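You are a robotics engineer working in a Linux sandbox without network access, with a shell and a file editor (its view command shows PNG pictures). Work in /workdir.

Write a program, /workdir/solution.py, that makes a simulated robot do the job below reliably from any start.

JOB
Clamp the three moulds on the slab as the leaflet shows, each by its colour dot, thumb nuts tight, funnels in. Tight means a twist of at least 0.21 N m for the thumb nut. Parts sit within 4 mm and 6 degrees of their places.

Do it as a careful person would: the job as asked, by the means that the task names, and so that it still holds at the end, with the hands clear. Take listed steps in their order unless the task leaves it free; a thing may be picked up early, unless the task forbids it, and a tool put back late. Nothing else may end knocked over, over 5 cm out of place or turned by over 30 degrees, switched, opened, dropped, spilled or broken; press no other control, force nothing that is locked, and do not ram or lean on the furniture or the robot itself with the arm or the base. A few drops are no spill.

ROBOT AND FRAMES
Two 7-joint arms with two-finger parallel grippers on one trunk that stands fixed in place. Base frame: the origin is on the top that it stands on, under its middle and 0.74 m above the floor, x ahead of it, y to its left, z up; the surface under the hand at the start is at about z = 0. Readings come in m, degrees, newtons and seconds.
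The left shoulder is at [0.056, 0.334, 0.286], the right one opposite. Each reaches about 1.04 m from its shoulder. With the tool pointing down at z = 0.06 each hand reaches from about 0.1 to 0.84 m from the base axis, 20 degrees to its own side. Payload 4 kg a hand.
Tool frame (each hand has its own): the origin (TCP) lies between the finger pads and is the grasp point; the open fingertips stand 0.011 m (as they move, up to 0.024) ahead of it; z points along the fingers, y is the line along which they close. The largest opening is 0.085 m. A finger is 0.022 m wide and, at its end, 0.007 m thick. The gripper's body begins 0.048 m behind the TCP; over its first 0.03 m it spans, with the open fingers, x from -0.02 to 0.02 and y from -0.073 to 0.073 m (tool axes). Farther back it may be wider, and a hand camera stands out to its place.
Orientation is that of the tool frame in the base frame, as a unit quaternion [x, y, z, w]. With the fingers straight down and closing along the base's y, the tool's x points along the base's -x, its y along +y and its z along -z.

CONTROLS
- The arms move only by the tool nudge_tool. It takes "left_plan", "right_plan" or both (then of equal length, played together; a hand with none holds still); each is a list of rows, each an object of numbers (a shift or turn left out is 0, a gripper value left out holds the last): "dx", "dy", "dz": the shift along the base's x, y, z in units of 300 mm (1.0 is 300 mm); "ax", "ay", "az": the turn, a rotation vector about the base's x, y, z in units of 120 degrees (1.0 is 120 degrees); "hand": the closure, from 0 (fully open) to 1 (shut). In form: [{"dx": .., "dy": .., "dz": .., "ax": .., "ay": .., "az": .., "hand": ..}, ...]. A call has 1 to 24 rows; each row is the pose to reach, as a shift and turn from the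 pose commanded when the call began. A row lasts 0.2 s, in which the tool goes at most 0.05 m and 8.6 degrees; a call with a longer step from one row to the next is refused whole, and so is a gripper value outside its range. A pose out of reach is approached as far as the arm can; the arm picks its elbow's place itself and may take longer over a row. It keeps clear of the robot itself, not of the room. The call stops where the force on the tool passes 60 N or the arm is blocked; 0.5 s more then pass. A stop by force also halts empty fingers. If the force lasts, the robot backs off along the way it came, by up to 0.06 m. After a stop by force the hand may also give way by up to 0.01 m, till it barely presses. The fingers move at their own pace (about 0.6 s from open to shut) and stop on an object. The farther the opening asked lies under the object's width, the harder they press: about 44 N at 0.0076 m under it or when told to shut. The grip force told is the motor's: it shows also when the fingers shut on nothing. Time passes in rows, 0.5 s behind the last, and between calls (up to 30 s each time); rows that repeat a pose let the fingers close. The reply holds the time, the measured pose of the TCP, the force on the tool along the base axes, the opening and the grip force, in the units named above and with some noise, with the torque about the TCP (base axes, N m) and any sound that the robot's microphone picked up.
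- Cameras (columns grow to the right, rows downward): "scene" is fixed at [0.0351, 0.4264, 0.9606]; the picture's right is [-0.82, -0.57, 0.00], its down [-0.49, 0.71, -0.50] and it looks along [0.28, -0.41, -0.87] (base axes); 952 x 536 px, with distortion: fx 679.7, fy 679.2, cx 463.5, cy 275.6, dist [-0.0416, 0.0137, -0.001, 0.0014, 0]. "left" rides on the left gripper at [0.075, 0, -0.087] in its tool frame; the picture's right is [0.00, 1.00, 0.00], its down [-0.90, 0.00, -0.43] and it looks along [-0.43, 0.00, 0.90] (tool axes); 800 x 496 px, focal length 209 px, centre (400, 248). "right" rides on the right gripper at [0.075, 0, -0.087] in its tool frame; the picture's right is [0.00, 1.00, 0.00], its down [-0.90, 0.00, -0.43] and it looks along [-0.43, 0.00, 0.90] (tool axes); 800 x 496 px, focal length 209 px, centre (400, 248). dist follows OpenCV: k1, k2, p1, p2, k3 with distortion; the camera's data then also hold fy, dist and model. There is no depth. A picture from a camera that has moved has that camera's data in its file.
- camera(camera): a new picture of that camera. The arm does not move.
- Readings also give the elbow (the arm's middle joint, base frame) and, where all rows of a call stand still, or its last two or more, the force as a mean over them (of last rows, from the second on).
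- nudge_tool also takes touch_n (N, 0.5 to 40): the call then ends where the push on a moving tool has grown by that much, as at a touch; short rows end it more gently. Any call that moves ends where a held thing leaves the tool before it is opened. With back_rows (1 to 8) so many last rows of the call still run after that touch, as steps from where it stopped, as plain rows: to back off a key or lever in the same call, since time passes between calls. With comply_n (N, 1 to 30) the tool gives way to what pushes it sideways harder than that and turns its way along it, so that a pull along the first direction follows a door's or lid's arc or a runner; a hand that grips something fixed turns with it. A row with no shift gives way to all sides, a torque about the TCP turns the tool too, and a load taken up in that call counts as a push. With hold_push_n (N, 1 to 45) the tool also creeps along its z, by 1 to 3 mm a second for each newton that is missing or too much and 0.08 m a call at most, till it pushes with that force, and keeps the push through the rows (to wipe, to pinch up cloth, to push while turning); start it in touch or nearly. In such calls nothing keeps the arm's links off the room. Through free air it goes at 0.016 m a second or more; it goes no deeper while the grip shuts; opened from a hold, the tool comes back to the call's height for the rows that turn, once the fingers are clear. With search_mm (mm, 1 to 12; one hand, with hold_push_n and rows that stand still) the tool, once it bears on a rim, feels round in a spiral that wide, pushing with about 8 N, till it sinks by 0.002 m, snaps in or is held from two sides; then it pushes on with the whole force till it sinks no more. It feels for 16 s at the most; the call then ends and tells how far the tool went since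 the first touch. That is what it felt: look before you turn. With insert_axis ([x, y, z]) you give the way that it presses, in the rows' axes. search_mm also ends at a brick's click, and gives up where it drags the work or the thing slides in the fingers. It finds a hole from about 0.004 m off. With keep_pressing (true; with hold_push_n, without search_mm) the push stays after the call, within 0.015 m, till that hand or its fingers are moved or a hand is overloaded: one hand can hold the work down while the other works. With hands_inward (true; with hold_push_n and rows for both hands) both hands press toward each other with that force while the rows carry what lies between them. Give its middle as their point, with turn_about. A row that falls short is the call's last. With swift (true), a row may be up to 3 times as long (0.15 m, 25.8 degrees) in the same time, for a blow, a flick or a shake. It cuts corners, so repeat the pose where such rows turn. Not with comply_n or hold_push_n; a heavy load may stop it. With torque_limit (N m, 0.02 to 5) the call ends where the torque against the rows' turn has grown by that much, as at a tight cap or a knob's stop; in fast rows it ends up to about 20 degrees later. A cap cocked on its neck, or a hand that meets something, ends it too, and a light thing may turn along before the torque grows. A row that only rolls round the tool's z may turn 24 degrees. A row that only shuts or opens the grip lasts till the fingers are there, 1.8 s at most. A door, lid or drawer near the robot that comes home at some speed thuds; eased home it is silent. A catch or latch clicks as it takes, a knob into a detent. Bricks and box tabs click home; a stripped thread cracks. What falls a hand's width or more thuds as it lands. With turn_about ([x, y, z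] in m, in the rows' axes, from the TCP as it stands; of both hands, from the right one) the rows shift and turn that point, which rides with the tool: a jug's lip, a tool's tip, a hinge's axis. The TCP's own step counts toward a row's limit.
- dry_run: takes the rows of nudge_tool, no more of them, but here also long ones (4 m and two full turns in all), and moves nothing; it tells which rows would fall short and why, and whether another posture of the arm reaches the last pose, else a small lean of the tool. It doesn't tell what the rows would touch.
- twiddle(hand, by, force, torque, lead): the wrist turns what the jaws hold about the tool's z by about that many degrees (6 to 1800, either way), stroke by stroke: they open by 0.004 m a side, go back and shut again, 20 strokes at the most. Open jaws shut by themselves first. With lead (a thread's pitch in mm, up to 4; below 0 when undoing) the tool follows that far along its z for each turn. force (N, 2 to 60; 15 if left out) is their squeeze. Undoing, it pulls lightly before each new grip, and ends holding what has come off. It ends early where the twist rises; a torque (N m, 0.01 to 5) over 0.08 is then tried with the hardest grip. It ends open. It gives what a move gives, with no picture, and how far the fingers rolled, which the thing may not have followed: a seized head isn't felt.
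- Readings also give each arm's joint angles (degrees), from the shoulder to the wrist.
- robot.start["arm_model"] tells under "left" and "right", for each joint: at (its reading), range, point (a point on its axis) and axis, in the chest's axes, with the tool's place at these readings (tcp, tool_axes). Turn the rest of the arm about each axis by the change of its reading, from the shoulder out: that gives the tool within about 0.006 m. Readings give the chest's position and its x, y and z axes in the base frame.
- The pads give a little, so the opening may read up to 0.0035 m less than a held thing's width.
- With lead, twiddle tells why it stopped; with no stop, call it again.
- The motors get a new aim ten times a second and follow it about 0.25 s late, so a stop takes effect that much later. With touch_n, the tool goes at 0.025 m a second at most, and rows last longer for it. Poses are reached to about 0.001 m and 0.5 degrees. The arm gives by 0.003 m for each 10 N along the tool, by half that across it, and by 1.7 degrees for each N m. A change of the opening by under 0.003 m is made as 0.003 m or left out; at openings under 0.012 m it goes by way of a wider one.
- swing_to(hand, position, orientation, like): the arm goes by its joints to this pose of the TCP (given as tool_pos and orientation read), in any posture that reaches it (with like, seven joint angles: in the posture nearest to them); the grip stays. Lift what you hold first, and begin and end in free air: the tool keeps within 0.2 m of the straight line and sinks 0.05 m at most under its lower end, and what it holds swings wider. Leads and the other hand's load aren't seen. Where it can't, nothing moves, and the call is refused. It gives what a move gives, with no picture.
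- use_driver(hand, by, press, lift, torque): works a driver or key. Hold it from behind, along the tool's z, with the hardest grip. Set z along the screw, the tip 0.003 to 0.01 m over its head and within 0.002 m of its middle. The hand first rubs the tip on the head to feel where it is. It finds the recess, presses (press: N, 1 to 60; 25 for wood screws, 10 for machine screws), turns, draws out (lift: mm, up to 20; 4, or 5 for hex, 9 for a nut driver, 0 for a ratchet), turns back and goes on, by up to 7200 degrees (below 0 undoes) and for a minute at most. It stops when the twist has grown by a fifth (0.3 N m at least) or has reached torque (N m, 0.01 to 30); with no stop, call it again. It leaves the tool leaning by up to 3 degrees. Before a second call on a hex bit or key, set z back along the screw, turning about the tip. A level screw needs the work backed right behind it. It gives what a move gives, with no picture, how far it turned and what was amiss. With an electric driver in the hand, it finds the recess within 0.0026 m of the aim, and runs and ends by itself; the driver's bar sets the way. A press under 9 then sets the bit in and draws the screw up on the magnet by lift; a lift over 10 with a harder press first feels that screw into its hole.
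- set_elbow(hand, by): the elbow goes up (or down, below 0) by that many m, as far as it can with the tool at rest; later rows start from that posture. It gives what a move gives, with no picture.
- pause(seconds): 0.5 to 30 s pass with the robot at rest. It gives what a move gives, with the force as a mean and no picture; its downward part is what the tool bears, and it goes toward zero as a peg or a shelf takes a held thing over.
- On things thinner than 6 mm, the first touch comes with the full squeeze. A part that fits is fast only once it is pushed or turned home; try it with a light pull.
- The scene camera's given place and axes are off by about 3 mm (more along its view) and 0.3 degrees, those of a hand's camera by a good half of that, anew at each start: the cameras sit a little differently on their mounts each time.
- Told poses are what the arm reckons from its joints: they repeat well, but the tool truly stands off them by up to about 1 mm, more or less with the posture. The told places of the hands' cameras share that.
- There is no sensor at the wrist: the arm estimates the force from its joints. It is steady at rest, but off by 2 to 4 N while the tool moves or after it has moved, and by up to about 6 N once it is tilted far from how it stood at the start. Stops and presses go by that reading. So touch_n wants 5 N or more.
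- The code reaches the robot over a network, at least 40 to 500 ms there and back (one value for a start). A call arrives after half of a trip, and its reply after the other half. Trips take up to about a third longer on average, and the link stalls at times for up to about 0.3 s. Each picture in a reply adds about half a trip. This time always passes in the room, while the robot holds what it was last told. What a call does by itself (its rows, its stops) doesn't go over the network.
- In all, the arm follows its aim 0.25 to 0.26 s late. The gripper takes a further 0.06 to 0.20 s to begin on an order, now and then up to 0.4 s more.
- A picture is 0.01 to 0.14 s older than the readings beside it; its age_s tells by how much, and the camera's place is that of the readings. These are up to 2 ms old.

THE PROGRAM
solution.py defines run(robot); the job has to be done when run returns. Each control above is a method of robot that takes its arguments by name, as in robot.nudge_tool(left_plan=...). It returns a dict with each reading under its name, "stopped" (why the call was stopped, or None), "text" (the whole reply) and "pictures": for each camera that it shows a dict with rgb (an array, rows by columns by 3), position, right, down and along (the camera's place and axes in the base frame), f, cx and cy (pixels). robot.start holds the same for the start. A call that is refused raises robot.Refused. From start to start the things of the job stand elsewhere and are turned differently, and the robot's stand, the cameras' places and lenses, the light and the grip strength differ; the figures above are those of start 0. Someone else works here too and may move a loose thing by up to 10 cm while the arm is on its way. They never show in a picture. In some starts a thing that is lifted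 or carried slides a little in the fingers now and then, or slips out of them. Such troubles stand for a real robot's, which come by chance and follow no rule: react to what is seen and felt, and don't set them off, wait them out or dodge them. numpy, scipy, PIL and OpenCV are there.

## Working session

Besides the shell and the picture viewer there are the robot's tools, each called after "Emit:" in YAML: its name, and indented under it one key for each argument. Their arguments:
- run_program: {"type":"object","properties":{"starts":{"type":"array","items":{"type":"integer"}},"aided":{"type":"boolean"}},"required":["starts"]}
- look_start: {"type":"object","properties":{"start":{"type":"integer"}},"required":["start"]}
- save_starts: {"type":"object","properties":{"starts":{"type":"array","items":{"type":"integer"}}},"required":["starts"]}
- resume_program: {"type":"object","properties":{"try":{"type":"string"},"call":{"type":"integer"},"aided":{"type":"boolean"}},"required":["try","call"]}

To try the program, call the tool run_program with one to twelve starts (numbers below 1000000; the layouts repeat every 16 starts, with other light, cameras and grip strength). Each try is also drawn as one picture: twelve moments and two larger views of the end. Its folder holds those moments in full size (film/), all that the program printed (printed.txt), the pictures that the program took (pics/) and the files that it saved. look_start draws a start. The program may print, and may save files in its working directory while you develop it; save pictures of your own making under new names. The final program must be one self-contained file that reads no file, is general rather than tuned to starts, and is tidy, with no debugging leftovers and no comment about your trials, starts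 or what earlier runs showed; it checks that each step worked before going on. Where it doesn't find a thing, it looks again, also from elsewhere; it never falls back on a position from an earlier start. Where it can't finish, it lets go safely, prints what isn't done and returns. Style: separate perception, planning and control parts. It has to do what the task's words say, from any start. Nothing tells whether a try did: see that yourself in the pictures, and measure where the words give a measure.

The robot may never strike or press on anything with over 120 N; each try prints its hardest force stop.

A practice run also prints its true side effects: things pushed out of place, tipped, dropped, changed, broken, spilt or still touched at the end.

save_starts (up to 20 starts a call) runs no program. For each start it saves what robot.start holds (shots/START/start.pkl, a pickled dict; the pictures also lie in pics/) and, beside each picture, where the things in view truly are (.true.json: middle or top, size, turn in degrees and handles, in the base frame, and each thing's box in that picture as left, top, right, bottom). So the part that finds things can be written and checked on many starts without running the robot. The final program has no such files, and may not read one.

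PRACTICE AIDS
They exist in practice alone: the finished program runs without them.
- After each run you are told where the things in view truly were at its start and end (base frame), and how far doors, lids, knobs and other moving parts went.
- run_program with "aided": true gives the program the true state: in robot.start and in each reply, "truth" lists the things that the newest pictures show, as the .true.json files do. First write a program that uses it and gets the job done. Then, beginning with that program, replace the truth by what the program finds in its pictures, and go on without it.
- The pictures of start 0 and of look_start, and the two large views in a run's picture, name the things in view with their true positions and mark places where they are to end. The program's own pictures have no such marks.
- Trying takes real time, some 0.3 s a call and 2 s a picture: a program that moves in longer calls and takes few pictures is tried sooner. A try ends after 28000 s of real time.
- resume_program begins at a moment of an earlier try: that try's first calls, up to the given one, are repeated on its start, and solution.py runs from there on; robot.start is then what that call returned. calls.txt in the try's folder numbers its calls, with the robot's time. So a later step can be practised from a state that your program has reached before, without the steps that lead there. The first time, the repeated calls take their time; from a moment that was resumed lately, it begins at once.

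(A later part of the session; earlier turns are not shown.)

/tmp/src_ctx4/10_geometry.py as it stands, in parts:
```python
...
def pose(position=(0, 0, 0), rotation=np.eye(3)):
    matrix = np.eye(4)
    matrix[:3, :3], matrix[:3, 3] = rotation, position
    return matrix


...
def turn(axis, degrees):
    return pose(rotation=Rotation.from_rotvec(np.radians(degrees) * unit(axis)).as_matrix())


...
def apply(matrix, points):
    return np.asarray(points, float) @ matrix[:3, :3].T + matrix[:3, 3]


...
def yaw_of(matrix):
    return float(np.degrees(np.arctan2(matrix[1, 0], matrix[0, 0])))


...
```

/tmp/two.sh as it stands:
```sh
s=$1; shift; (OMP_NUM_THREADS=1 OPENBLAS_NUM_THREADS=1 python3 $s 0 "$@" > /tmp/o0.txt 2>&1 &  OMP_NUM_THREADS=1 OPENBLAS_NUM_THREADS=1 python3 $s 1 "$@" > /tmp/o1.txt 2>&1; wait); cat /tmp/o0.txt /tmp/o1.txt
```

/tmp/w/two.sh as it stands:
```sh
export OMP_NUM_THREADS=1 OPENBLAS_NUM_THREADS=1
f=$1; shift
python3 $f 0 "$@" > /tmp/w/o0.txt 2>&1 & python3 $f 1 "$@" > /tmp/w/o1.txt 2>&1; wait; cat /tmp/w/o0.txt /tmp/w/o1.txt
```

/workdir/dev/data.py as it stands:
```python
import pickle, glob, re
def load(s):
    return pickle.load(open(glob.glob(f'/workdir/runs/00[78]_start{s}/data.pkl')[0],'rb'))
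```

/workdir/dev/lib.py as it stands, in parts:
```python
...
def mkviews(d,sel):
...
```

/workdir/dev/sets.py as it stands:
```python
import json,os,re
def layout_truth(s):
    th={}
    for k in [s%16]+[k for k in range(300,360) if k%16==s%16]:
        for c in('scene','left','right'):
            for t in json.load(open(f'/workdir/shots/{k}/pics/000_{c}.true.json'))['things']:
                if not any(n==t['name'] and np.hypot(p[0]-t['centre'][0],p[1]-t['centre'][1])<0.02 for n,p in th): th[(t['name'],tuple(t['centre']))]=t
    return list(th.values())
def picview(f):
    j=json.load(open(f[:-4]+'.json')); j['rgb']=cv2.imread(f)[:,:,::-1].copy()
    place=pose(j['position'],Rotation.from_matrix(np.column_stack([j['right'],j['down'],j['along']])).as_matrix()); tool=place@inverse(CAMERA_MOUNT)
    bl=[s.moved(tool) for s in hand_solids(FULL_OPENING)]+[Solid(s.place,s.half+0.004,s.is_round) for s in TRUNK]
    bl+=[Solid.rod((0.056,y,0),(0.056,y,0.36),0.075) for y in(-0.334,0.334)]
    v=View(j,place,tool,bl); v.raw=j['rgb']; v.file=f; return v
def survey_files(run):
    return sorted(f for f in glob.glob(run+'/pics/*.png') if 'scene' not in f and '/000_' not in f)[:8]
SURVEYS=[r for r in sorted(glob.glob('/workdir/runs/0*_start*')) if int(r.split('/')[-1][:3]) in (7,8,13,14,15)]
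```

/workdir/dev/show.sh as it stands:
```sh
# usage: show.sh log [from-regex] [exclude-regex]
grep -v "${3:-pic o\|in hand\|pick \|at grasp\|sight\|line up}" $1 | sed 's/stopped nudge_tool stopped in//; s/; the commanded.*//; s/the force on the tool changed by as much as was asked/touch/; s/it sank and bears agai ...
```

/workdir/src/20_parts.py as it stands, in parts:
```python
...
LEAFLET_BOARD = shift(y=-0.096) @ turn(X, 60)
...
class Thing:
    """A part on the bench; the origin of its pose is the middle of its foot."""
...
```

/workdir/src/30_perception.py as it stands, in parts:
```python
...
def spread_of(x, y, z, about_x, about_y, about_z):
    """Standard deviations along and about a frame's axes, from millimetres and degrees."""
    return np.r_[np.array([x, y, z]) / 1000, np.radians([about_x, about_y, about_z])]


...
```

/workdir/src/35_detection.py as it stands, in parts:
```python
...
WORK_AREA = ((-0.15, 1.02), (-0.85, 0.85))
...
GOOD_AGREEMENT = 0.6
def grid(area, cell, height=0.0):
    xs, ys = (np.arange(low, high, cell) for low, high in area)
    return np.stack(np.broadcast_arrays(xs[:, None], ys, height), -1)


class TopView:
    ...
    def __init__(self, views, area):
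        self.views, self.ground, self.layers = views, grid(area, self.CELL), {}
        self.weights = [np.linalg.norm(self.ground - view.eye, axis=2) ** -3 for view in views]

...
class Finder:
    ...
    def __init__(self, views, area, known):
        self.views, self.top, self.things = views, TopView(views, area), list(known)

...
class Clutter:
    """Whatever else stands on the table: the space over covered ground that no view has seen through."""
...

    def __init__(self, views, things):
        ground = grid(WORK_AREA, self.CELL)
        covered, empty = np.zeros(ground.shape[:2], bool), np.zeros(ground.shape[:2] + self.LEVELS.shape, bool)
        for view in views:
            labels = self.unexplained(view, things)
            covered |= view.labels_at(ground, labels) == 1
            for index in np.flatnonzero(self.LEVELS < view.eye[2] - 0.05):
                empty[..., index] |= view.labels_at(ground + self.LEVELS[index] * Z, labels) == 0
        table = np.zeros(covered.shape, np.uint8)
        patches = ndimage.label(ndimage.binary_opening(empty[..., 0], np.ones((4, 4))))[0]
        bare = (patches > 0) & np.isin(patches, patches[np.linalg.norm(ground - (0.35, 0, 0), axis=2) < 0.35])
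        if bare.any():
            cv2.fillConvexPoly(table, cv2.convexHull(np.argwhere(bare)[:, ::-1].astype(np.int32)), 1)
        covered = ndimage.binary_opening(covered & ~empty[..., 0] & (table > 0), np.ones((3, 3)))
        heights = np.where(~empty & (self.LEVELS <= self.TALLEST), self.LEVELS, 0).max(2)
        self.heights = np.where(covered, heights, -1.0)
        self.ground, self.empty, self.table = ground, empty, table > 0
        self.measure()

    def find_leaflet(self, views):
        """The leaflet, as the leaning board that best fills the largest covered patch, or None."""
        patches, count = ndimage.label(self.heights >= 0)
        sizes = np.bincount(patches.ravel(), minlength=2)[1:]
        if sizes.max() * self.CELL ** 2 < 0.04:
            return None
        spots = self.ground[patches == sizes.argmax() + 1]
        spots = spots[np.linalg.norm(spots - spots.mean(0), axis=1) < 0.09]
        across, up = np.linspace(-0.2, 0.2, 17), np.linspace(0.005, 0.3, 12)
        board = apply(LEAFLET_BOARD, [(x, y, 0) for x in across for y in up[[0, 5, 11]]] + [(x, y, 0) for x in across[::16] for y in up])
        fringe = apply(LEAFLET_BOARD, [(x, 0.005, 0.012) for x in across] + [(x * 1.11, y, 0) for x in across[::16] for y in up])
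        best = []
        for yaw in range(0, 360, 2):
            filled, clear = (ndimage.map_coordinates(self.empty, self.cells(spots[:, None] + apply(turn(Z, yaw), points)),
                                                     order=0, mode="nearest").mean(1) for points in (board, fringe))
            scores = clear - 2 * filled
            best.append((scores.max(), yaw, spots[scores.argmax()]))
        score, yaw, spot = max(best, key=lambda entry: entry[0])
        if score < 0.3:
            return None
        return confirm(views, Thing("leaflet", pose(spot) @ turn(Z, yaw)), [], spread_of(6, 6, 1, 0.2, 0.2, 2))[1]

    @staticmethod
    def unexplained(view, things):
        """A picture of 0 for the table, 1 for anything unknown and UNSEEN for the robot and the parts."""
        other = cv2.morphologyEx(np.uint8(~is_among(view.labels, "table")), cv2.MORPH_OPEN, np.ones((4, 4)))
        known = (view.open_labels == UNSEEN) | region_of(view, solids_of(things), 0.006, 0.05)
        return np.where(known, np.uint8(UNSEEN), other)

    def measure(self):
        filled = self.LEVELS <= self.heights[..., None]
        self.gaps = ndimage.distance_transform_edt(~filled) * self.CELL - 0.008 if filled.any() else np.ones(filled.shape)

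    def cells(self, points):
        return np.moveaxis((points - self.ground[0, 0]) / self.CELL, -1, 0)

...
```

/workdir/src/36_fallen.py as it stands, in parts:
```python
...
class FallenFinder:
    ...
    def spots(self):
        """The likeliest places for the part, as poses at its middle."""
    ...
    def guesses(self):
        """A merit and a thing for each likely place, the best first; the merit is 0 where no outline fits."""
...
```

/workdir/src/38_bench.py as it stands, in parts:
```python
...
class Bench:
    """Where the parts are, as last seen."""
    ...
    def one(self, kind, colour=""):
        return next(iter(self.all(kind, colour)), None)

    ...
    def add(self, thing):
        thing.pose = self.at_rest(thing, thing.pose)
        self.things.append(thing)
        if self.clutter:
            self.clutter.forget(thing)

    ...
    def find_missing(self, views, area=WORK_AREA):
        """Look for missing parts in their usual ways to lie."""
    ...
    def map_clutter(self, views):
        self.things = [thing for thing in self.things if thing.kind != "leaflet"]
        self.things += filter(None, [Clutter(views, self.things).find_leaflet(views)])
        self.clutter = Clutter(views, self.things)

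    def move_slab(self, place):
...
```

View /workdir/runs/014_start195/film.png

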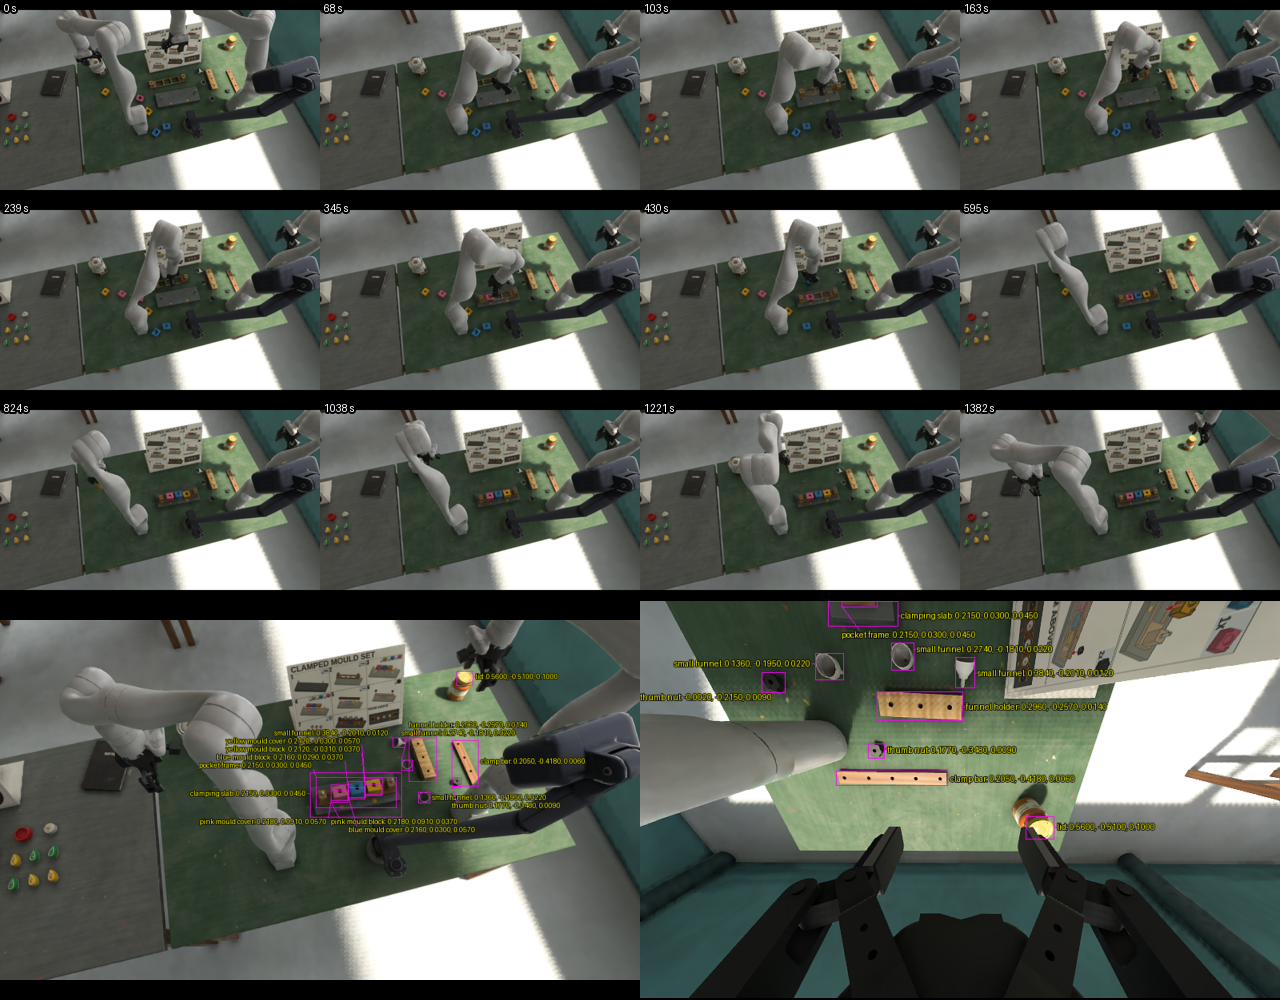

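```bash
cd /workdir; for r in runs/013_* runs/014_*; do echo $r; grep -B1 -A7 "nut touch" $r/log.txt | grep "nut touch\|twiddle \|stopped\|after: nut\|TROUBLE" | grep -v "stopped twiddle" | sed 's/stopped nudge_tool stopped in//; s/; the commanded.*//; s/the force on the tool changed by as much as was asked/touch/; s/it sank and bears again, or is held from two sides/sank/; s/ hand)/)/; s/ \[0\.[0-9 .]*\]$//' | cut -c1-210; done | head -150
```

```text
runs/013_start177
runs/013_start180
runs/013_start181
runs/013_start182
runs/013_start183
runs/013_start188
runs/013_start190
runs/013_start191
runs/014_start192
 841 #475 nut touch False d[0.8 0.3 6.3] r[-0.0 0.2 -0.0] [0.7, 2.0, 5.1]
 848 #481    row 10 (right): touch
 848 #481 nut touch True d[-0.1 0.0 10.0] r[-0.1 0.0 -0.1] [0.7, 3.6, -1.4]
 875 #491    row 9 (right): touch
 875 #491 nut touch True d[0.4 0.1 6.8] r[0.2 0.1 -0.0] [2.2, 2.8, -1.8]
 940 #492 twiddle fingers rolled: 1010.0
1012 #493 twiddle fingers rolled: 900.0
1050 #494 twiddle fingers rolled: 284.0
1092 #524    row 11 (right): touch
1092 #524 nut touch True d[-0.4 -0.6 7.0] r[0.0 -0.1 0.3] [1.8, 2.0, -1.1]
1154 #525 twiddle fingers rolled: 790.0
1214 #526 twiddle fingers rolled: 480.0
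1216 #527 twiddle fingers rolled: 0.0
runs/014_start193
 680 #385    row 11 (right): touch
 680 #385 nut touch True d[-0.0 -0.4 7.9] r[-0.0 -0.1 -0.4] [0.6, 0.7, 0.7]
 743 #386 twiddle fingers rolled: 930.0
 807 #387 twiddle fingers rolled: 850.0
 859 #388 twiddle fingers rolled: 402.0
 900 #415 nut touch False d[-0.0 0.0 6.1] r[-0.1 -0.3 0.2] [-1.1, -1.2, 5.4]
 909 #423 nut touch False d[2.9 -0.2 7.8] r[0.0 0.9 0.1] [-0.9, 1.1, -8.9]
 917 #429 nut touch False d[4.1 1.6 7.6] r[-0.1 0.4 -0.1] [6.0, 1.5, -6.7]
 918 #430 TROUBLE the nut does not find its stud
 938 #437    row 11 (right): touch
runs/014_start194
runs/014_start195
runs/014_start197
 473 #318 nut touch False d[0.1 0.3 5.9] r[0.2 0.2 -0.1] [-1.8, 0.8, 6.3]
 479 #324 nut touch False d[0.7 0.2 6.4] r[-0.4 -0.4 -0.1] [1.8, -0.3, 5.2]
 486 #330 nut touch False d[-0.0 -0.2 5.5] r[-0.0 -0.4 -0.0] [-0.1, 1.1, 5.0]
 487 #331 TROUBLE the nut does not find its stud
 508 #338    row 14 (right): touch
 601 #394 nut touch False d[-0.7 0.3 6.3] r[-0.3 0.1 -0.0] [-2.1, 0.5, 6.8]
 608 #400    row 12 (right): touch
 608 #400 nut touch True d[-0.6 0.7 6.5] r[-0.5 0.1 0.1] [0.9, 1.8, 1.0]
 672 #401 twiddle fingers rolled: 910.0
 735 #402 twiddle fingers rolled: 860.0
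 786 #403 twiddle fingers rolled: 419.0
 881 #463 nut touch False d[0.0 0.1 5.4] r[-0.2 -0.2 -0.0] [-1.1, 0.2, 5.5]
 888 #469 nut touch False d[0.2 -0.0 5.6] r[-0.4 0.1 0.1] [0.1, 0.6, 5.7]
 895 #475    row 12 (left): touch
 895 #475 nut touch True d[0.2 0.1 5.4] r[0.0 0.1 0.0] [0.2, 1.3, 0.9]
 958 #476 twiddle fingers rolled: 850.0
1017 #477 twiddle fingers rolled: 720.0
1082 #478 twiddle fingers rolled: 604.0
runs/014_start199
 480 #320 nut touch False d[-0.1 0.6 6.7] r[-0.3 -0.5 0.0] [-2.7, -0.6, 3.4]
 488 #328 nut touch False d[-0.3 0.1 5.2] r[0.0 -0.3 -0.0] [-2.4, -0.8, 3.4]
 494 #334 nut touch False d[-0.7 0.1 5.8] r[0.4 0.4 -0.1] [-0.1, 0.0, 3.3]
 495 #335 TROUBLE the nut does not find its stud
 512 #340    row 5 (left): touch
runs/014_start201
runs/014_start202
 853 #459 nut touch False d[-0.3 0.1 5.9] r[-0.1 -0.3 0.3] [-1.3, -2.3, 5.7]
 862 #465    row 11 (right): touch
 862 #465 nut touch True d[-0.5 0.2 7.9] r[0.0 -0.1 -0.0] [-1.9, 0.1, 0.4]
 926 #466 twiddle fingers rolled: 940.0
 986 #467 twiddle fingers rolled: 820.0
1038 #468 twiddle fingers rolled: 413.0
1099 #501    row 11 (left): touch
1099 #501 nut touch True d[0.4 -0.6 6.1] r[0.1 0.4 -0.1] [1.0, 0.5, 0.9]
1162 #502 twiddle fingers rolled: 830.0
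1222 #503 twiddle fingers rolled: 720.0
1291 #504 twiddle fingers rolled: 644.0
runs/014_start203
 607 #346    row 11 (left): touch
 607 #346 nut touch True d[0.3 -0.4 8.3] r[0.1 -0.3 -0.1] [0.4, 3.4, -0.4]
 672 #347 twiddle fingers rolled: 850.0
 732 #348 twiddle fingers rolled: 720.0
 798 #349 twiddle fingers rolled: 592.0
 857 #383 nut touch False d[-0.4 -0.2 6.2] r[-0.2 0.2 -0.0] [0.1, -1.4, 7.8]
 866 #389    row 12 (right): touch
 866 #389 nut touch True d[-0.2 0.2 7.0] r[0.1 0.1 0.1] [-0.5, -2.3, 2.1]
 931 #390 twiddle fingers rolled: 930.0
 991 #391 twiddle fingers rolled: 720.0
1045 #392 twiddle fingers rolled: 516.0
runs/014_start205
 496 #292    row 11 (left): touch
 496 #292 nut touch True d[0.1 0.3 6.1] r[0.0 -0.3 0.0] [-1.0, 0.1, 2.3]
 559 #293 twiddle fingers rolled: 860.0
 619 #294 twiddle fingers rolled: 720.0
 684 #295 twiddle fingers rolled: 579.0
runs/014_start206
 626 #366    row 10 (right): touch
 626 #366 nut touch True d[-0.2 0.9 5.8] r[-0.2 0.2 -0.1] [0.2, 0.0, 2.0]
 688 #367 twiddle fingers rolled: 810.0
 760 #368 twiddle fingers rolled: 900.0
 813 #369 twiddle fingers rolled: 487.0
 875 #402    row 9 (left): touch
 875 #402 nut touch True d[-0.3 -0.2 7.1] r[-0.0 -0.1 -0.1] [-0.3, -0.8, 1.4]
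 940 #403 twiddle fingers rolled: 960.0
1000 #404 twiddle fingers rolled: 720.0
1054 #405 twiddle fingers rolled: 501.0
runs/014_start207
 566 #381    row 9 (right): touch
 566 #381 nut touch True d[0.5 0.2 6.4] r[-0.1 -0.2 0.0] [1.4, -1.6, -1.8]
 629 #382 twiddle fingers rolled: 920.0
 702 #383 twiddle fingers rolled: 900.0
 750 #384 twiddle fingers rolled: 360.0
 853 #447 nut touch False d[-0.1 0.3 4.5] r[-0.3 0.0 0.1] [0.1, 0.1, 4.9]
 864 #457    row 11 (left): touch
 864 #457 nut touch True d[0.3 -0.2 7.3] r[-0.0 0.1 0.1] [1.4, 1.1, 2.4]
 926 #458 twiddle fingers rolled: 930.0
 998 #459 twiddle fingers rolled: 900.0
1046 #460 twiddle fingers rolled: 336.0
```

```bash
cd /workdir; cat > /tmp/w/l1.py <<'E'
exec(open('/workdir/dev/lib.py').read()); exec(open('/workdir/dev/sets.py').read())
import os
k=int(sys.argv[1]); sel=sys.argv[2:]
for r in [r for r in SURVEYS if not sel or any(a in r for a in sel)][k::2]:
    s=int(r.split('start')[1]); t0=time.time()
    vs=mkviews(load(s),lambda p:p['tag']=='survey') if '/00' in r else [picview(f) for f in survey_files(r)]
    c='/tmp/w/found_%s.pkl'%r.split('/')[-1]
    if not os.path.exists(c):
        b=Bench(); b.find_missing(vs); pickle.dump([(t.kind,t.pose,t.colour) for t in b.things],open(c,'wb'))
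    things=[Thing(*t) for t in pickle.load(open(c,'rb'))]
    l=[x for x in layout_truth(s) if x['name']=='leaflet'][0]
    _confirm=confirm; rec=[]
    def confirm(v,g,t,sp):
        m,th=_confirm(v,g,t,sp); rec.append((g.pose,m,th.pose)); return m,th
    lf=Clutter(vs,things).find_leaflet(vs); confirm=_confirm
    print(r[-12:],[('g',((g[:2,3]-l['centre'][:2])*1e3).round().tolist(),round(yaw_of(g)),'m %.2f'%m,((p[:2,3]-l['centre'][:2])*1e3).round().tolist(),round(yaw_of(p))) for g,m,p in rec],flush=True)
E
bash /tmp/w/two.sh /tmp/w/l1.py
```

```text
007_start160 [('g', [6.0, 5.0], -94, 'm 1.00', [-4.0, 0.0], -93)]
007_start163 [('g', [-6.0, 1.0], -90, 'm 0.97', [-7.0, 1.0], -89)]
008_start162 [('g', [-2.0, 1.0], -90, 'm 0.98', [-4.0, -1.0], -89)]
008_start165 [('g', [-1.0, -2.0], -90, 'm 0.78', [-11.0, 6.0], -90)]
008_start167 [('g', [0.0, -2.0], -86, 'm 0.88', [-7.0, 1.0], -87)]
008_start169 [('g', [-1.0, -4.0], -96, 'm 0.93', [-4.0, -0.0], -97)]
008_start172 [('g', [1.0, 0.0], -90, 'm 0.98', [-1.0, 1.0], -90)]
008_start174 [('g', [-3.0, 4.0], -90, 'm 0.98', [-5.0, 1.0], -90)]
013_start177 [('g', [4.0, -5.0], -86, 'm 0.82', [-0.0, -2.0], -86)]
013_start181 [('g', [-1.0, -2.0], -90, 'm 0.98', [0.0, -3.0], -89)]
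013_start183 [('g', [0.0, -2.0], -86, 'm 0.87', [-8.0, 2.0], -87)]
013_start190 [('g', [77.0, -26.0], 42, 'm 0.00', [77.0, -26.0], 42)]
014_start192 [('g', [6.0, -5.0], -94, 'm 0.99', [-3.0, 0.0], -93)]
014_start194 [('g', [-2.0, 1.0], -90, 'm 0.87', [-8.0, 1.0], -89)]
014_start197 [('g', [-1.0, -2.0], -90, 'm 0.97', [-2.0, -1.0], -89)]
014_start201 [('g', [-1.0, -4.0], -96, 'm 0.98', [-3.0, 2.0], -97)]
014_start203 [('g', [-6.0, 4.0], 180, 'm 0.94', [0.0, 2.0], 179)]
014_start206 [('g', [-3.0, 4.0], -90, 'm 0.99', [-2.0, -1.0], -90)]
007_start161 [('g', [4.0, 5.0], -84, 'm 0.98', [-1.0, 0.0], -87)]
007_start171 [('g', [-6.0, 4.0], 180, 'm 0.98', [-3.0, -0.0], 179)]
008_start164 [('g', [-1.0, 4.0], -88, 'm 0.81', [-7.0, 2.0], -90)]
008_start166 [('g', [2.0, 3.0], -86, 'm 0.95', [-3.0, 0.0], -86)]
008_start168 [('g', [3.0, -1.0], -86, 'm 1.00', [4.0, 2.0], -87)]
008_start170 [('g', [0.0, -4.0], -88, 'm 0.98', [-1.0, 0.0], -89)]
008_start173 [('g', [3.0, -1.0], 180, 'm 0.71', [3.0, 6.0], -179)]
008_start175 [('g', [2.0, 0.0], -90, 'm 0.88', [-5.0, 3.0], -91)]
013_start180 [('g', [-1.0, 4.0], -88, 'm 0.99', [-0.0, 8.0], -89)]
013_start182 [('g', [2.0, 3.0], -86, 'm 0.88', [-7.0, 1.0], -87)]
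013_start188 [('g', [1.0, 0.0], -90, 'm 0.97', [-0.0, 2.0], -91)]
013_start191 [('g', [2.0, 0.0], -90, 'm 0.86', [-8.0, 0.0], -90)]
014_start193 [('g', [4.0, 5.0], -84, 'm 0.97', [-4.0, -1.0], -86)]
014_start195 [('g', [4.0, 1.0], -90, 'm 0.98', [0.0, -7.0], -89)]
014_start199 [('g', [0.0, -2.0], -86, 'm 0.85', [-6.0, -0.0], -87)]
014_start202 [('g', [0.0, 6.0], -90, 'm 0.89', [-6.0, -3.0], -89)]
014_start205 [('g', [3.0, -1.0], 180, 'm 0.79', [3.0, 9.0], 179)]
014_start207 [('g', [2.0, 0.0], -90, 'm 0.95', [-2.0, -0.0], -91)]
```

```bash
cd /workdir; cat > /tmp/w/l2.py <<'E'
exec(open('/workdir/dev/lib.py').read()); exec(open('/workdir/dev/sets.py').read())
r='/workdir/runs/013_start190'
vs=[picview(f) for f in survey_files(r)]
things=[Thing(*t) for t in pickle.load(open('/tmp/w/found_013_start190.pkl','rb'))]
c=Clutter(vs,things); H=c.heights
im=np.zeros(H.shape+(3,),np.uint8); im[c.table]=(60,90,60); im[H>=0]=np.stack([255-H[H>=0]*800,H[H>=0]*0,H[H>=0]*900],1).clip(0,255)
im=cv2.resize(im,(800,496),interpolation=cv2.INTER_NEAREST)[::-1,::-1]
out=[]
for v in vs:
    u=Clutter.unexplained(v,things); o=v.raw[:,:,::-1].copy(); o[u==1]=o[u==1]//2+np.uint8([0,0,127]); o[u==255]//=3
    out.append(o)
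out.append(im)
cv2.imwrite('/tmp/w/c.png',cv2.resize(np.vstack([np.hstack(out[i:i+3]) for i in (0,3,6)]),None,fx=.65,fy=.65,interpolation=cv2.INTER_AREA))
E
python3 /tmp/w/l2.py
```

```text
(no output)
```

View /tmp/w/c.png

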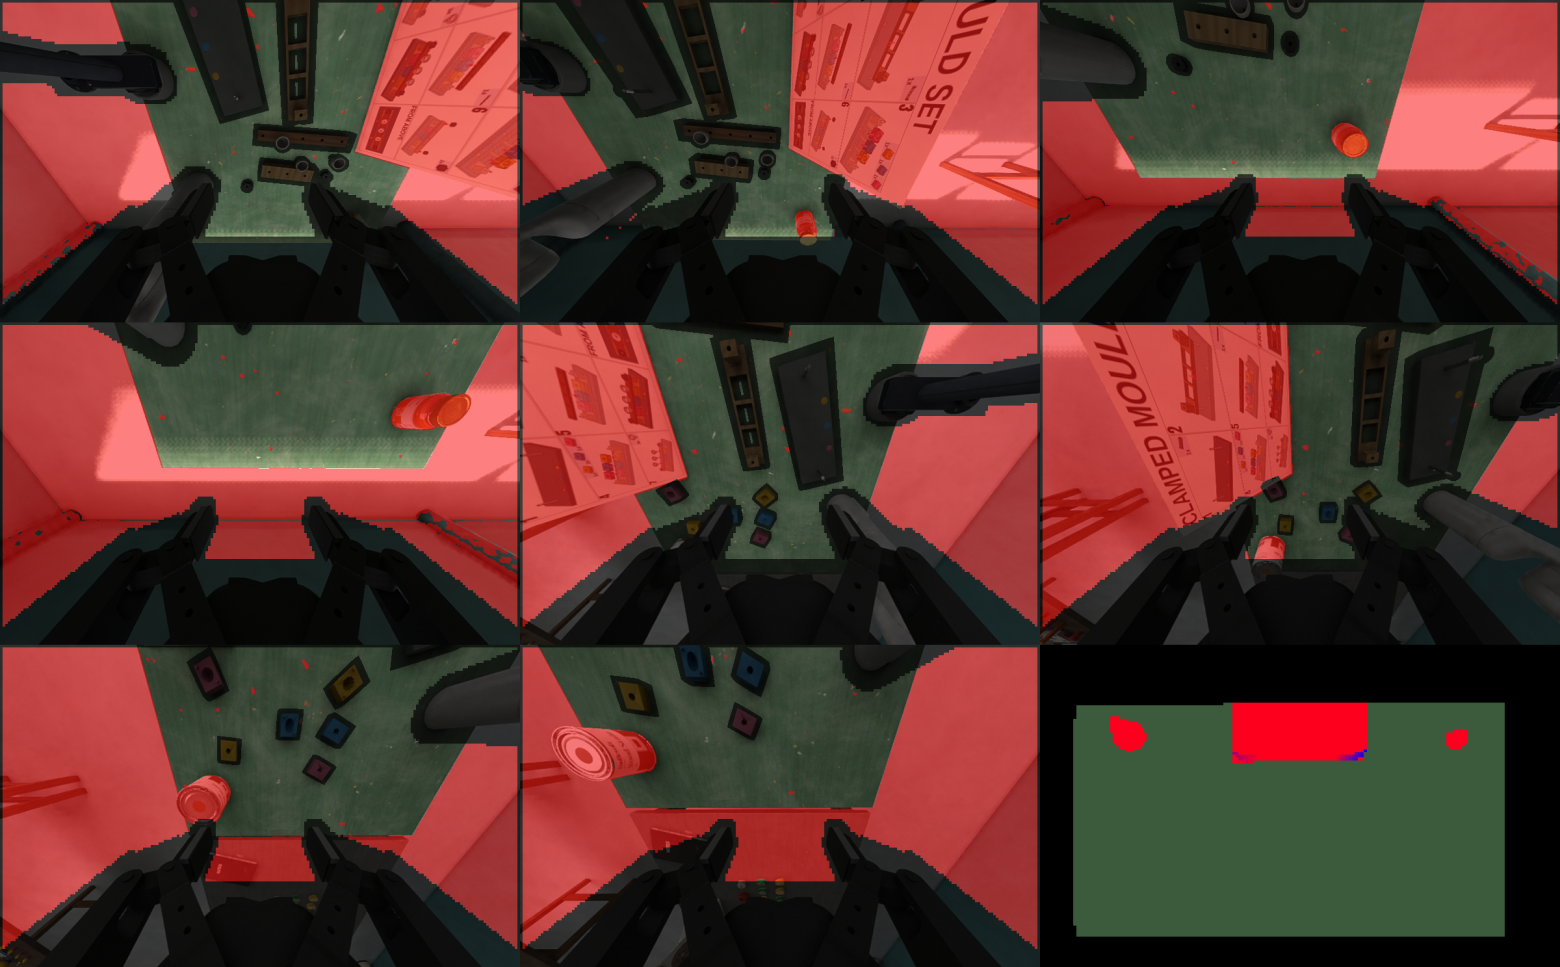

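```bash
cd /workdir; rm -rf /tmp/src_ctx5; cp -r src /tmp/src_ctx5; python3 - <<'E'
import re
def sub(f,a,b):
    s=open(f).read(); assert s.count(a)==1,(f,a,s.count(a)); open(f,'w').write(s.replace(a,b))
f='src/35_detection.py'
sub(f,'''    def __init__(self, views, things):
        ground = grid(WORK_AREA, self.CELL)
        covered, empty''','''    def __init__(self, views, things, former=None):
        ground = grid(WORK_AREA, self.CELL)
        covered, empty''')
sub(f,'''        covered = ndimage.binary_opening(covered & ~empty[..., 0] & (table > 0), np.ones((3, 3)))
        heights = np.where(~empty & (self.LEVELS <= self.TALLEST), self.LEVELS, 0).max(2)
        self.heights = np.where(covered, heights, -1.0)
        self.ground, self.empty, self.table = ground, empty, table > 0
        self.measure()
''','''        self.ground, self.empty, self.table = ground, empty, table > 0
        heights = np.where(~empty & (self.LEVELS <= self.TALLEST), self.LEVELS, 0).max(2)
        if former:
            self.table |= former.table
            covered |= former.heights >= 0
            heights = np.where(former.heights >= 0, np.minimum(heights, former.heights), heights)
        covered = ndimage.binary_opening(covered & ~empty[..., 0] & self.table, np.ones((3, 3)))
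        self.heights = np.where(covered, heights, -1.0)
        self.measure()
''')
sub(f,'''        best = []
        for yaw in range(0, 360, 2):''','''        guesses, merits = [], []
        for yaw in range(0, 360, 2):''')
sub(f,'''            best.append((scores.max(), yaw, spots[scores.argmax()]))
        score, yaw, spot = max(best, key=lambda entry: entry[0])
        if score < 0.3:
            return None
        return confirm(views, Thing("leaflet", pose(spot) @ turn(Z, yaw)), [], spread_of(6, 6, 1, 0.2, 0.2, 2))[1]
''','''            guesses.append(Thing("leaflet", pose(spots[scores.argmax()]) @ turn(Z, yaw)))
            merits.append(scores.max())
        peaks = np.flatnonzero(merits == ndimage.maximum_filter1d(merits, 11, mode="wrap"))
        results = [confirm(views, guesses[peak], [], spread_of(6, 6, 1, 0.2, 0.2, 2))
                   for peak in sorted(peaks, key=lambda peak: -merits[peak])[:5]]
        merit, leaflet = max(results, key=lambda result: result[0])
        return leaflet if merit > GOOD_AGREEMENT else None
''')
f='src/38_bench.py'
sub(f,'''        self.things = [thing for thing in self.things if thing.kind != "leaflet"]
        self.things += filter(None, [Clutter(views, self.things).find_leaflet(views)])
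        self.clutter = Clutter(views, self.things)
''','''        if not self.one("leaflet") and (leaflet := Clutter(views, self.things).find_leaflet(views)):
            self.add(leaflet)
        self.clutter = Clutter(views, self.things, self.clutter)
''')
E
cat > /tmp/w/l1.py <<'E'
exec(open('/workdir/dev/lib.py').read()); exec(open('/workdir/dev/sets.py').read())
import os
k=int(sys.argv[1]); sel=sys.argv[2:]
for r in [r for r in SURVEYS if not sel or any(a in r for a in sel)][k::2]:
    s=int(r.split('start')[1]); t0=time.time()
    vs=mkviews(load(s),lambda p:p['tag']=='survey') if '/00' in r else [picview(f) for f in survey_files(r)]
    c='/tmp/w/found_%s.pkl'%r.split('/')[-1]
    things=[Thing(*t) for t in pickle.load(open(c,'rb'))]
    l=[x for x in layout_truth(s) if x['name']=='leaflet'][0]
    _confirm=confirm; rec=[]
    def confirm(v,g,t,sp):
        m,th=_confirm(v,g,t,sp); rec.append((g.pose,m,th.pose)); return m,th
    t0=time.time(); lf=Clutter(vs,things).find_leaflet(vs); confirm=_confirm
    print(r[-12:],'%.1fs'%(time.time()-t0),lf and ((lf.pose[:2,3]-l['centre'][:2])*1e3).round().tolist(),[(round(yaw_of(g)),'%.2f'%m) for g,m,p in rec],flush=True)
E
bash /tmp/w/two.sh /tmp/w/l1.py
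```

```text
007_start160 1.0s [-4.0, 0.0] [(-94, '1.00'), (84, '0.00'), (2, '0.00'), (4, '0.00'), (6, '0.00')]
007_start163 1.1s [-7.0, 1.0] [(-90, '0.97'), (-132, '0.00'), (132, '0.00'), (-48, '0.00'), (42, '0.00')]
008_start162 1.1s [-4.0, -1.0] [(-90, '0.98'), (88, '0.00'), (116, '0.00'), (174, '0.00'), (132, '0.71')]
008_start165 1.1s [-11.0, 6.0] [(-90, '0.78'), (130, '0.00'), (132, '0.00'), (138, '0.60'), (0, '0.53')]
008_start167 1.1s [-7.0, 1.0] [(-86, '0.88'), (82, '0.77'), (-170, '0.56'), (-168, '0.74'), (0, '0.00')]
008_start169 1.1s [-4.0, -0.0] [(-96, '0.93'), (-162, '0.00'), (64, '0.00'), (-26, '0.00'), (48, '0.50')]
008_start172 1.1s [-1.0, 1.0] [(-90, '0.98'), (96, '0.00'), (-10, '0.67'), (178, '0.00'), (180, '0.00')]
008_start174 1.2s [-5.0, 1.0] [(-90, '0.98'), (6, '0.62'), (8, '0.62'), (10, '0.62'), (12, '0.00')]
013_start177 0.9s [-0.0, -2.0] [(-86, '0.82'), (98, '0.00'), (120, '0.00'), (132, '0.68'), (134, '0.66')]
013_start181 1.0s [0.0, -3.0] [(-90, '0.98'), (130, '0.00'), (132, '0.00'), (138, '0.65'), (0, '0.52')]
013_start183 1.0s [-8.0, 2.0] [(-86, '0.87'), (82, '0.76'), (-170, '0.73'), (6, '0.53'), (42, '0.00')]
013_start190 1.0s [102.0, 1.0] [(42, '0.00'), (10, '0.65'), (12, '0.67'), (14, '0.00'), (168, '0.60')]
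014_start192 0.9s [-3.0, 0.0] [(-94, '0.99'), (84, '0.00'), (0, '0.00'), (2, '0.00'), (4, '0.00')]
014_start194 0.9s [-8.0, 1.0] [(-90, '0.87'), (82, '0.00'), (122, '0.51'), (174, '0.00'), (60, '0.00')]
014_start197 1.0s [-2.0, -1.0] [(-90, '0.97'), (130, '0.00'), (132, '0.00'), (138, '0.62'), (0, '0.53')]
014_start201 1.1s [-3.0, 2.0] [(-96, '0.98'), (-162, '0.00'), (-32, '0.00'), (46, '0.00'), (170, '0.00')]
014_start203 1.1s [0.0, 2.0] [(180, '0.94'), (-14, '0.00'), (158, '0.00'), (-142, '0.00'), (-72, '0.00')]
014_start206 1.2s [-2.0, -1.0] [(-90, '0.99'), (42, '0.00'), (6, '0.62'), (8, '0.62'), (10, '0.69')]
007_start161 1.1s [-1.0, 0.0] [(-84, '0.98'), (100, '0.00'), (120, '0.00'), (132, '0.68'), (134, '0.78')]
007_start171 1.1s [-3.0, -0.0] [(180, '0.98'), (0, '0.00'), (-14, '0.00'), (-142, '0.00'), (-72, '0.00')]
008_start164 1.1s [-7.0, 2.0] [(-88, '0.81'), (62, '0.00'), (64, '0.00'), (66, '0.00'), (-44, '0.00')]
008_start166 1.1s [-3.0, 0.0] [(-86, '0.95'), (60, '0.00'), (62, '0.00'), (178, '0.54'), (180, '0.53')]
008_start168 1.1s [4.0, 2.0] [(-86, '1.00'), (4, '0.53'), (6, '0.53'), (8, '0.53'), (68, '0.00')]
008_start170 1.2s [-1.0, 0.0] [(-88, '0.98'), (0, '0.66'), (2, '0.67'), (4, '0.62'), (6, '0.61')]
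008_start173 1.1s [3.0, 6.0] [(180, '0.71'), (0, '0.00'), (-64, '0.00'), (-60, '0.00'), (166, '0.44')]
008_start175 1.1s [-5.0, 3.0] [(-90, '0.88'), (112, '0.00'), (114, '0.00'), (116, '0.00'), (118, '0.00')]
013_start180 1.0s [-0.0, 8.0] [(-88, '0.99'), (60, '0.00'), (62, '0.00'), (-144, '0.00'), (42, '0.00')]
013_start182 1.0s [-7.0, 1.0] [(-86, '0.88'), (60, '0.00'), (62, '0.00'), (-170, '0.00'), (4, '0.60')]
013_start188 0.9s [-0.0, 2.0] [(-90, '0.97'), (98, '0.00'), (-10, '0.70'), (2, '0.51'), (176, '0.00')]
013_start191 0.9s [-8.0, 0.0] [(-90, '0.86'), (116, '0.00'), (118, '0.00'), (4, '0.59'), (6, '0.50')]
014_start193 1.0s [-4.0, -1.0] [(-84, '0.97'), (100, '0.00'), (-112, '0.00'), (0, '0.00'), (2, '0.00')]
014_start195 1.0s [0.0, -7.0] [(-90, '0.98'), (138, '0.00'), (-48, '0.00'), (-138, '0.00'), (42, '0.00')]
014_start199 1.1s [-6.0, -0.0] [(-86, '0.85'), (82, '0.72'), (-170, '0.71'), (-168, '0.54'), (0, '0.00')]
014_start202 1.2s [-6.0, -3.0] [(-90, '0.89'), (0, '0.62'), (2, '0.63'), (4, '0.62'), (6, '0.62')]
014_start205 1.1s [3.0, 9.0] [(180, '0.79'), (0, '0.00'), (-68, '0.00'), (42, '0.00'), (92, '0.00')]
014_start207 1.0s [-2.0, -0.0] [(-90, '0.95'), (108, '0.00'), (110, '0.00'), (112, '0.00'), (114, '0.00')]
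```

```bash
cd /workdir; cat > /tmp/w/l3.py <<'E'
exec(open('/workdir/dev/lib.py').read()); exec(open('/workdir/dev/sets.py').read())
k=int(sys.argv[1]); sel=sys.argv[2:]
for r in [r for r in SURVEYS if not sel or any(a in r for a in sel)][k::2]:
    s=int(r.split('start')[1]); t0=time.time()
    vs=mkviews(load(s),lambda p:p['tag']=='survey') if '/00' in r else [picview(f) for f in survey_files(r)]
    things=[Thing(*t) for t in pickle.load(open('/tmp/w/found_%s.pkl'%r.split('/')[-1],'rb'))]
    l=[x for x in layout_truth(s) if x['name']=='leaflet'][0]
    self=Clutter(vs,things)
    patches, count = ndimage.label(self.heights >= 0)
    sizes = np.bincount(patches.ravel(), minlength=2)[1:]
    spots = self.ground[patches == sizes.argmax() + 1]
    rect=cv2.minAreaRect(np.float32(spots[:,:2]*1000))
    spots = spots[np.linalg.norm(spots - spots.mean(0), axis=1) < 0.09]
    across, up = np.linspace(-0.2, 0.2, 17), np.linspace(0.005, 0.3, 12)
    board = apply(LEAFLET_BOARD, [(x, y, 0) for x in across for y in up[[0, 5, 11]]] + [(x, y, 0) for x in across[::16] for y in up])
    fringe = apply(LEAFLET_BOARD, [(x, 0.005, 0.012) for x in across] + [(x * 1.11, y, 0) for x in across[::16] for y in up])
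    res=[]
    for yaw in range(0, 360, 2):
        filled, clear = (ndimage.map_coordinates(self.empty, self.cells(spots[:, None] + apply(turn(Z, yaw), points)),order=0, mode="nearest").mean(1) for points in (board, fringe))
        sc=clear-2*filled; i=sc.argmax(); res.append((round(sc[i],2),yaw,round(clear[i],2),round(filled[i],2)))
    res.sort(reverse=True); other=[x for x in res if abs((x[1]-res[0][1]+180)%360-180)>20][0]
    print(r[-12:],np.round(np.array(rect[0])-np.array(l['centre'][:2])*1000),np.round(rect[1]),round(rect[2]),*res[0],'|',*other,'|',*[x for x in res if x[1]==270][0],flush=True)
E
bash /tmp/w/two.sh /tmp/w/l3.py
```

```text
007_start160 [11. -5.] [420. 230.] 90 0.61 266 0.61 0.0 | 0.5 84 0.63 0.07 | 0.52 270 0.76 0.12
007_start163 [19. 16.] [450. 230.] 90 0.98 270 0.98 0.0 | 0.24 294 0.24 0.0 | 0.98 270 0.98 0.0
008_start162 [13.  1.] [420. 210.] 90 0.75 270 0.83 0.04 | 0.4 96 0.61 0.11 | 0.75 270 0.83 0.04
008_start165 [29. 23.] [470. 240.] 90 0.73 270 0.73 0.0 | 0.32 138 0.32 0.0 | 0.73 270 0.73 0.0
008_start167 [ 25. -12.] [440. 250.] 90 0.65 274 0.78 0.07 | 0.35 82 0.59 0.12 | 0.39 270 0.39 0.0
008_start169 [19. -9.] [450. 260.] 90 0.61 264 0.85 0.12 | 0.24 198 0.32 0.04 | 0.43 270 0.54 0.05
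008_start172 [36. 10.] [440. 250.] 90 0.83 270 0.83 0.0 | 0.35 96 0.54 0.09 | 0.83 270 0.83 0.0
008_start174 [ 7. -1.] [430. 200.] 90 0.61 270 0.61 0.0 | 0.29 174 0.29 0.0 | 0.61 270 0.61 0.0
013_start177 [26.  3.] [249. 419.] 4 0.53 274 0.63 0.05 | 0.45 98 0.61 0.08 | 0.42 270 0.68 0.13
013_start181 [29. 23.] [240. 470.] 0 0.67 270 0.78 0.05 | 0.32 138 0.32 0.0 | 0.67 270 0.78 0.05
013_start183 [ 20. -12.] [440. 240.] 90 0.57 274 0.71 0.07 | 0.32 190 0.32 0.0 | 0.41 270 0.41 0.0
013_start190 [ 12. -11.] [430. 210.] 90 0.32 42 0.32 0.0 | 0.29 274 0.66 0.19 | 0.28 270 0.68 0.2
014_start192 [21. -1.] [423. 228.] 87 0.63 266 0.66 0.01 | 0.53 84 0.63 0.05 | 0.59 270 0.83 0.12
014_start194 [18.  1.] [420. 220.] 90 0.62 270 0.83 0.11 | 0.41 82 0.49 0.04 | 0.62 270 0.83 0.11
014_start197 [29. 23.] [470. 240.] 90 0.76 270 0.76 0.0 | 0.32 138 0.32 0.0 | 0.76 270 0.76 0.0
014_start201 [19. -4.] [440. 260.] 90 0.61 264 0.85 0.12 | 0.26 198 0.32 0.03 | 0.35 270 0.51 0.08
014_start203 [-1. -1.] [190. 430.] 90 0.55 180 0.73 0.09 | 0.37 346 0.56 0.09 | 0.02 270 0.34 0.16
014_start206 [12. -6.] [440. 210.] 90 0.71 270 0.71 0.0 | 0.32 42 0.32 0.0 | 0.71 270 0.71 0.0
007_start161 [14.  5.] [420. 240.] 90 0.63 276 0.63 0.0 | 0.45 100 0.61 0.08 | 0.43 270 0.85 0.21
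007_start171 [-1. -1.] [190. 430.] 90 0.52 180 0.73 0.11 | 0.37 0 0.66 0.15 | 0.07 270 0.37 0.15
008_start164 [ 32. -16.] [255. 447.] 2 0.77 272 0.88 0.05 | 0.29 66 0.29 0.0 | 0.68 270 0.68 0.0
008_start166 [ 17. -17.] [460. 250.] 90 0.68 274 0.76 0.04 | 0.32 62 0.32 0.0 | 0.43 270 0.56 0.07
008_start168 [ 23. -11.] [440. 240.] 90 0.6 274 0.76 0.08 | 0.29 182 0.29 0.0 | 0.4 270 0.56 0.08
008_start170 [15. -4.] [230. 420.] 0 0.54 272 0.78 0.12 | 0.29 358 0.29 0.0 | 0.5 270 0.61 0.05
008_start173 [18. -1.] [180. 450.] 90 0.76 180 0.76 0.0 | 0.42 0 0.68 0.13 | 0.0 270 0.24 0.12
008_start175 [17. 10.] [210. 440.] 0 0.52 270 0.71 0.09 | 0.32 118 0.32 0.0 | 0.52 270 0.71 0.09
013_start180 [ 24. -16.] [440. 250.] 90 0.77 272 0.9 0.07 | 0.32 62 0.32 0.0 | 0.66 270 0.66 0.0
013_start182 [ 27. -17.] [460. 250.] 90 0.6 274 0.73 0.07 | 0.32 190 0.32 0.0 | 0.4 270 0.54 0.07
013_start188 [36. 10.] [440. 250.] 90 0.72 270 0.83 0.05 | 0.38 98 0.51 0.07 | 0.72 270 0.83 0.05
013_start191 [17. 15.] [450. 210.] 90 0.61 270 0.61 0.0 | 0.32 118 0.32 0.0 | 0.61 270 0.61 0.0
014_start193 [14.  5.] [420. 240.] 90 0.54 276 0.54 0.0 | 0.45 100 0.61 0.08 | 0.43 270 0.83 0.2
014_start195 [19. 16.] [450. 230.] 90 0.78 270 0.78 0.0 | 0.23 294 0.34 0.05 | 0.78 270 0.78 0.0
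014_start199 [ 25. -12.] [250. 440.] 0 0.6 274 0.76 0.08 | 0.32 192 0.32 0.0 | 0.44 270 0.44 0.0
014_start202 [25. -4.] [230. 420.] 0 0.59 270 0.59 0.0 | 0.29 358 0.29 0.0 | 0.59 270 0.59 0.0
014_start205 [18. -1.] [180. 450.] 90 0.8 180 0.8 0.0 | 0.47 0 0.71 0.12 | 0.03 270 0.24 0.11
014_start207 [17. 15.] [450. 210.] 90 0.68 270 0.68 0.0 | 0.32 118 0.32 0.0 | 0.68 270 0.68 0.0
```

```bash
cd /workdir; python3 - <<'E'
s=open('src/35_detection.py').read()
a=s.index('        spots = self.ground[patches == sizes.argmax() + 1]'); b=s.index('    @staticmethod\n    def unexplained')
s=s[:a]+'''        spots = self.ground[patches == sizes.argmax() + 1]
        middle, sides, turned = cv2.minAreaRect(np.float32(spots[:, :2]))
        spots = spots[np.linalg.norm(spots[:, :2] - middle, axis=1) < 0.08]
        across, up = np.linspace(-0.2, 0.2, 17), np.linspace(0.005, 0.3, 12)
        board = apply(LEAFLET_BOARD, [(x, y, 0) for x in across for y in up[[0, 5, 11]]] + [(x, y, 0) for x in across[::16] for y in up])
        fringe = apply(LEAFLET_BOARD, [(x, 0.005, 0.012) for x in across] + [(x * 1.11, y, 0) for x in across[::16] for y in up])
        results = []
        for facing in turned + 90 * (sides[1] > sides[0]) + np.array([0, 180]):
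            places = [pose(spot) @ turn(Z, facing + aside) for aside in range(-12, 13, 2) for spot in spots]
            filled, clear = (ndimage.map_coordinates(self.empty, self.cells(np.array([apply(place, points) for place in places])),
                                                     order=0, mode="nearest").mean(1) for points in (board, fringe))
            scores = clear - 2 * filled
            merit, leaflet = confirm(views, Thing("leaflet", places[scores.argmax()]), [], spread_of(6, 6, 1, 0.2, 0.2, 2))
            results.append((merit + scores.max(), leaflet))
        merit, leaflet = max(results, key=lambda result: result[0])
        return leaflet if merit > 1 else None

'''+s[b:]
open('src/35_detection.py','w').write(s)
E
bash /tmp/w/two.sh /tmp/w/l1.py
```

```text
007_start160 1.1s [-4.0, 0.0] [(84, '0.00'), (-94, '1.00')]
007_start163 1.1s [-7.0, 1.0] [(88, '0.00'), (-90, '0.97')]
008_start162 1.0s [-4.0, -1.0] [(88, '0.00'), (-90, '0.98')]
008_start165 1.1s [-11.0, 6.0] [(96, '0.00'), (-90, '0.78')]
008_start167 1.1s [-7.0, 1.0] [(82, '0.77'), (-86, '0.88')]
008_start169 1.1s [-4.0, -0.0] [(102, '0.00'), (-96, '0.93')]
008_start172 1.2s [-1.0, 1.0] [(96, '0.00'), (-90, '0.98')]
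008_start174 1.1s [-5.0, 1.0] [(96, '0.00'), (-90, '0.98')]
013_start177 1.0s [-0.0, -3.0] [(100, '0.00'), (-86, '0.81')]
013_start181 1.0s [0.0, -3.0] [(96, '0.00'), (-90, '0.98')]
013_start183 1.0s [-8.0, 2.0] [(82, '0.76'), (-86, '0.87')]
013_start190 1.0s [3.0, -4.0] [(102, '0.55'), (-86, '0.96')]
014_start192 0.9s [-3.0, -0.0] [(83, '0.00'), (-93, '0.93')]
014_start194 0.9s [-8.0, 1.0] [(82, '0.00'), (-90, '0.87')]
014_start197 1.0s [-2.0, -1.0] [(78, '0.00'), (-90, '0.97')]
014_start201 1.0s [-3.0, 2.0] [(102, '0.00'), (-96, '0.98')]
014_start203 1.1s [0.0, 2.0] [(180, '0.94'), (-8, '0.00')]
014_start206 1.0s [-2.0, -1.0] [(100, '0.00'), (-90, '0.99')]
007_start161 1.1s [-1.0, 0.0] [(100, '0.00'), (-84, '0.98')]
007_start171 1.1s [-3.0, -0.0] [(180, '0.98'), (0, '0.00')]
008_start164 1.1s [-8.0, 4.0] [(80, '0.35'), (-88, '0.78')]
008_start166 1.1s [-3.0, 0.0] [(100, '0.00'), (-86, '0.95')]
008_start168 1.1s [4.0, 2.0] [(78, '0.00'), (-86, '1.00')]
008_start170 1.1s [-1.0, 0.0] [(78, '0.00'), (-88, '0.98')]
008_start173 1.2s [3.0, 6.0] [(180, '0.71'), (0, '0.00')]
008_start175 1.1s [-5.0, 3.0] [(96, '0.00'), (-90, '0.88')]
013_start180 1.0s [-0.0, 8.0] [(78, '0.44'), (-88, '0.99')]
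013_start182 1.0s [-7.0, 1.0] [(82, '0.00'), (-86, '0.88')]
013_start188 1.0s [-0.0, 2.0] [(98, '0.00'), (-90, '0.97')]
013_start191 1.0s [-8.0, 0.0] [(102, '0.00'), (-90, '0.86')]
014_start193 0.9s [-4.0, -1.0] [(100, '0.00'), (-84, '0.97')]
014_start195 1.0s [0.0, -7.0] [(86, '0.00'), (-90, '0.98')]
014_start199 1.0s [-6.0, -0.0] [(82, '0.72'), (-86, '0.85')]
014_start202 0.9s [-6.0, -3.0] [(84, '0.00'), (-90, '0.89')]
014_start205 1.0s [3.0, 9.0] [(180, '0.79'), (0, '0.00')]
014_start207 1.0s [-2.0, -0.0] [(102, '0.00'), (-90, '0.95')]
```

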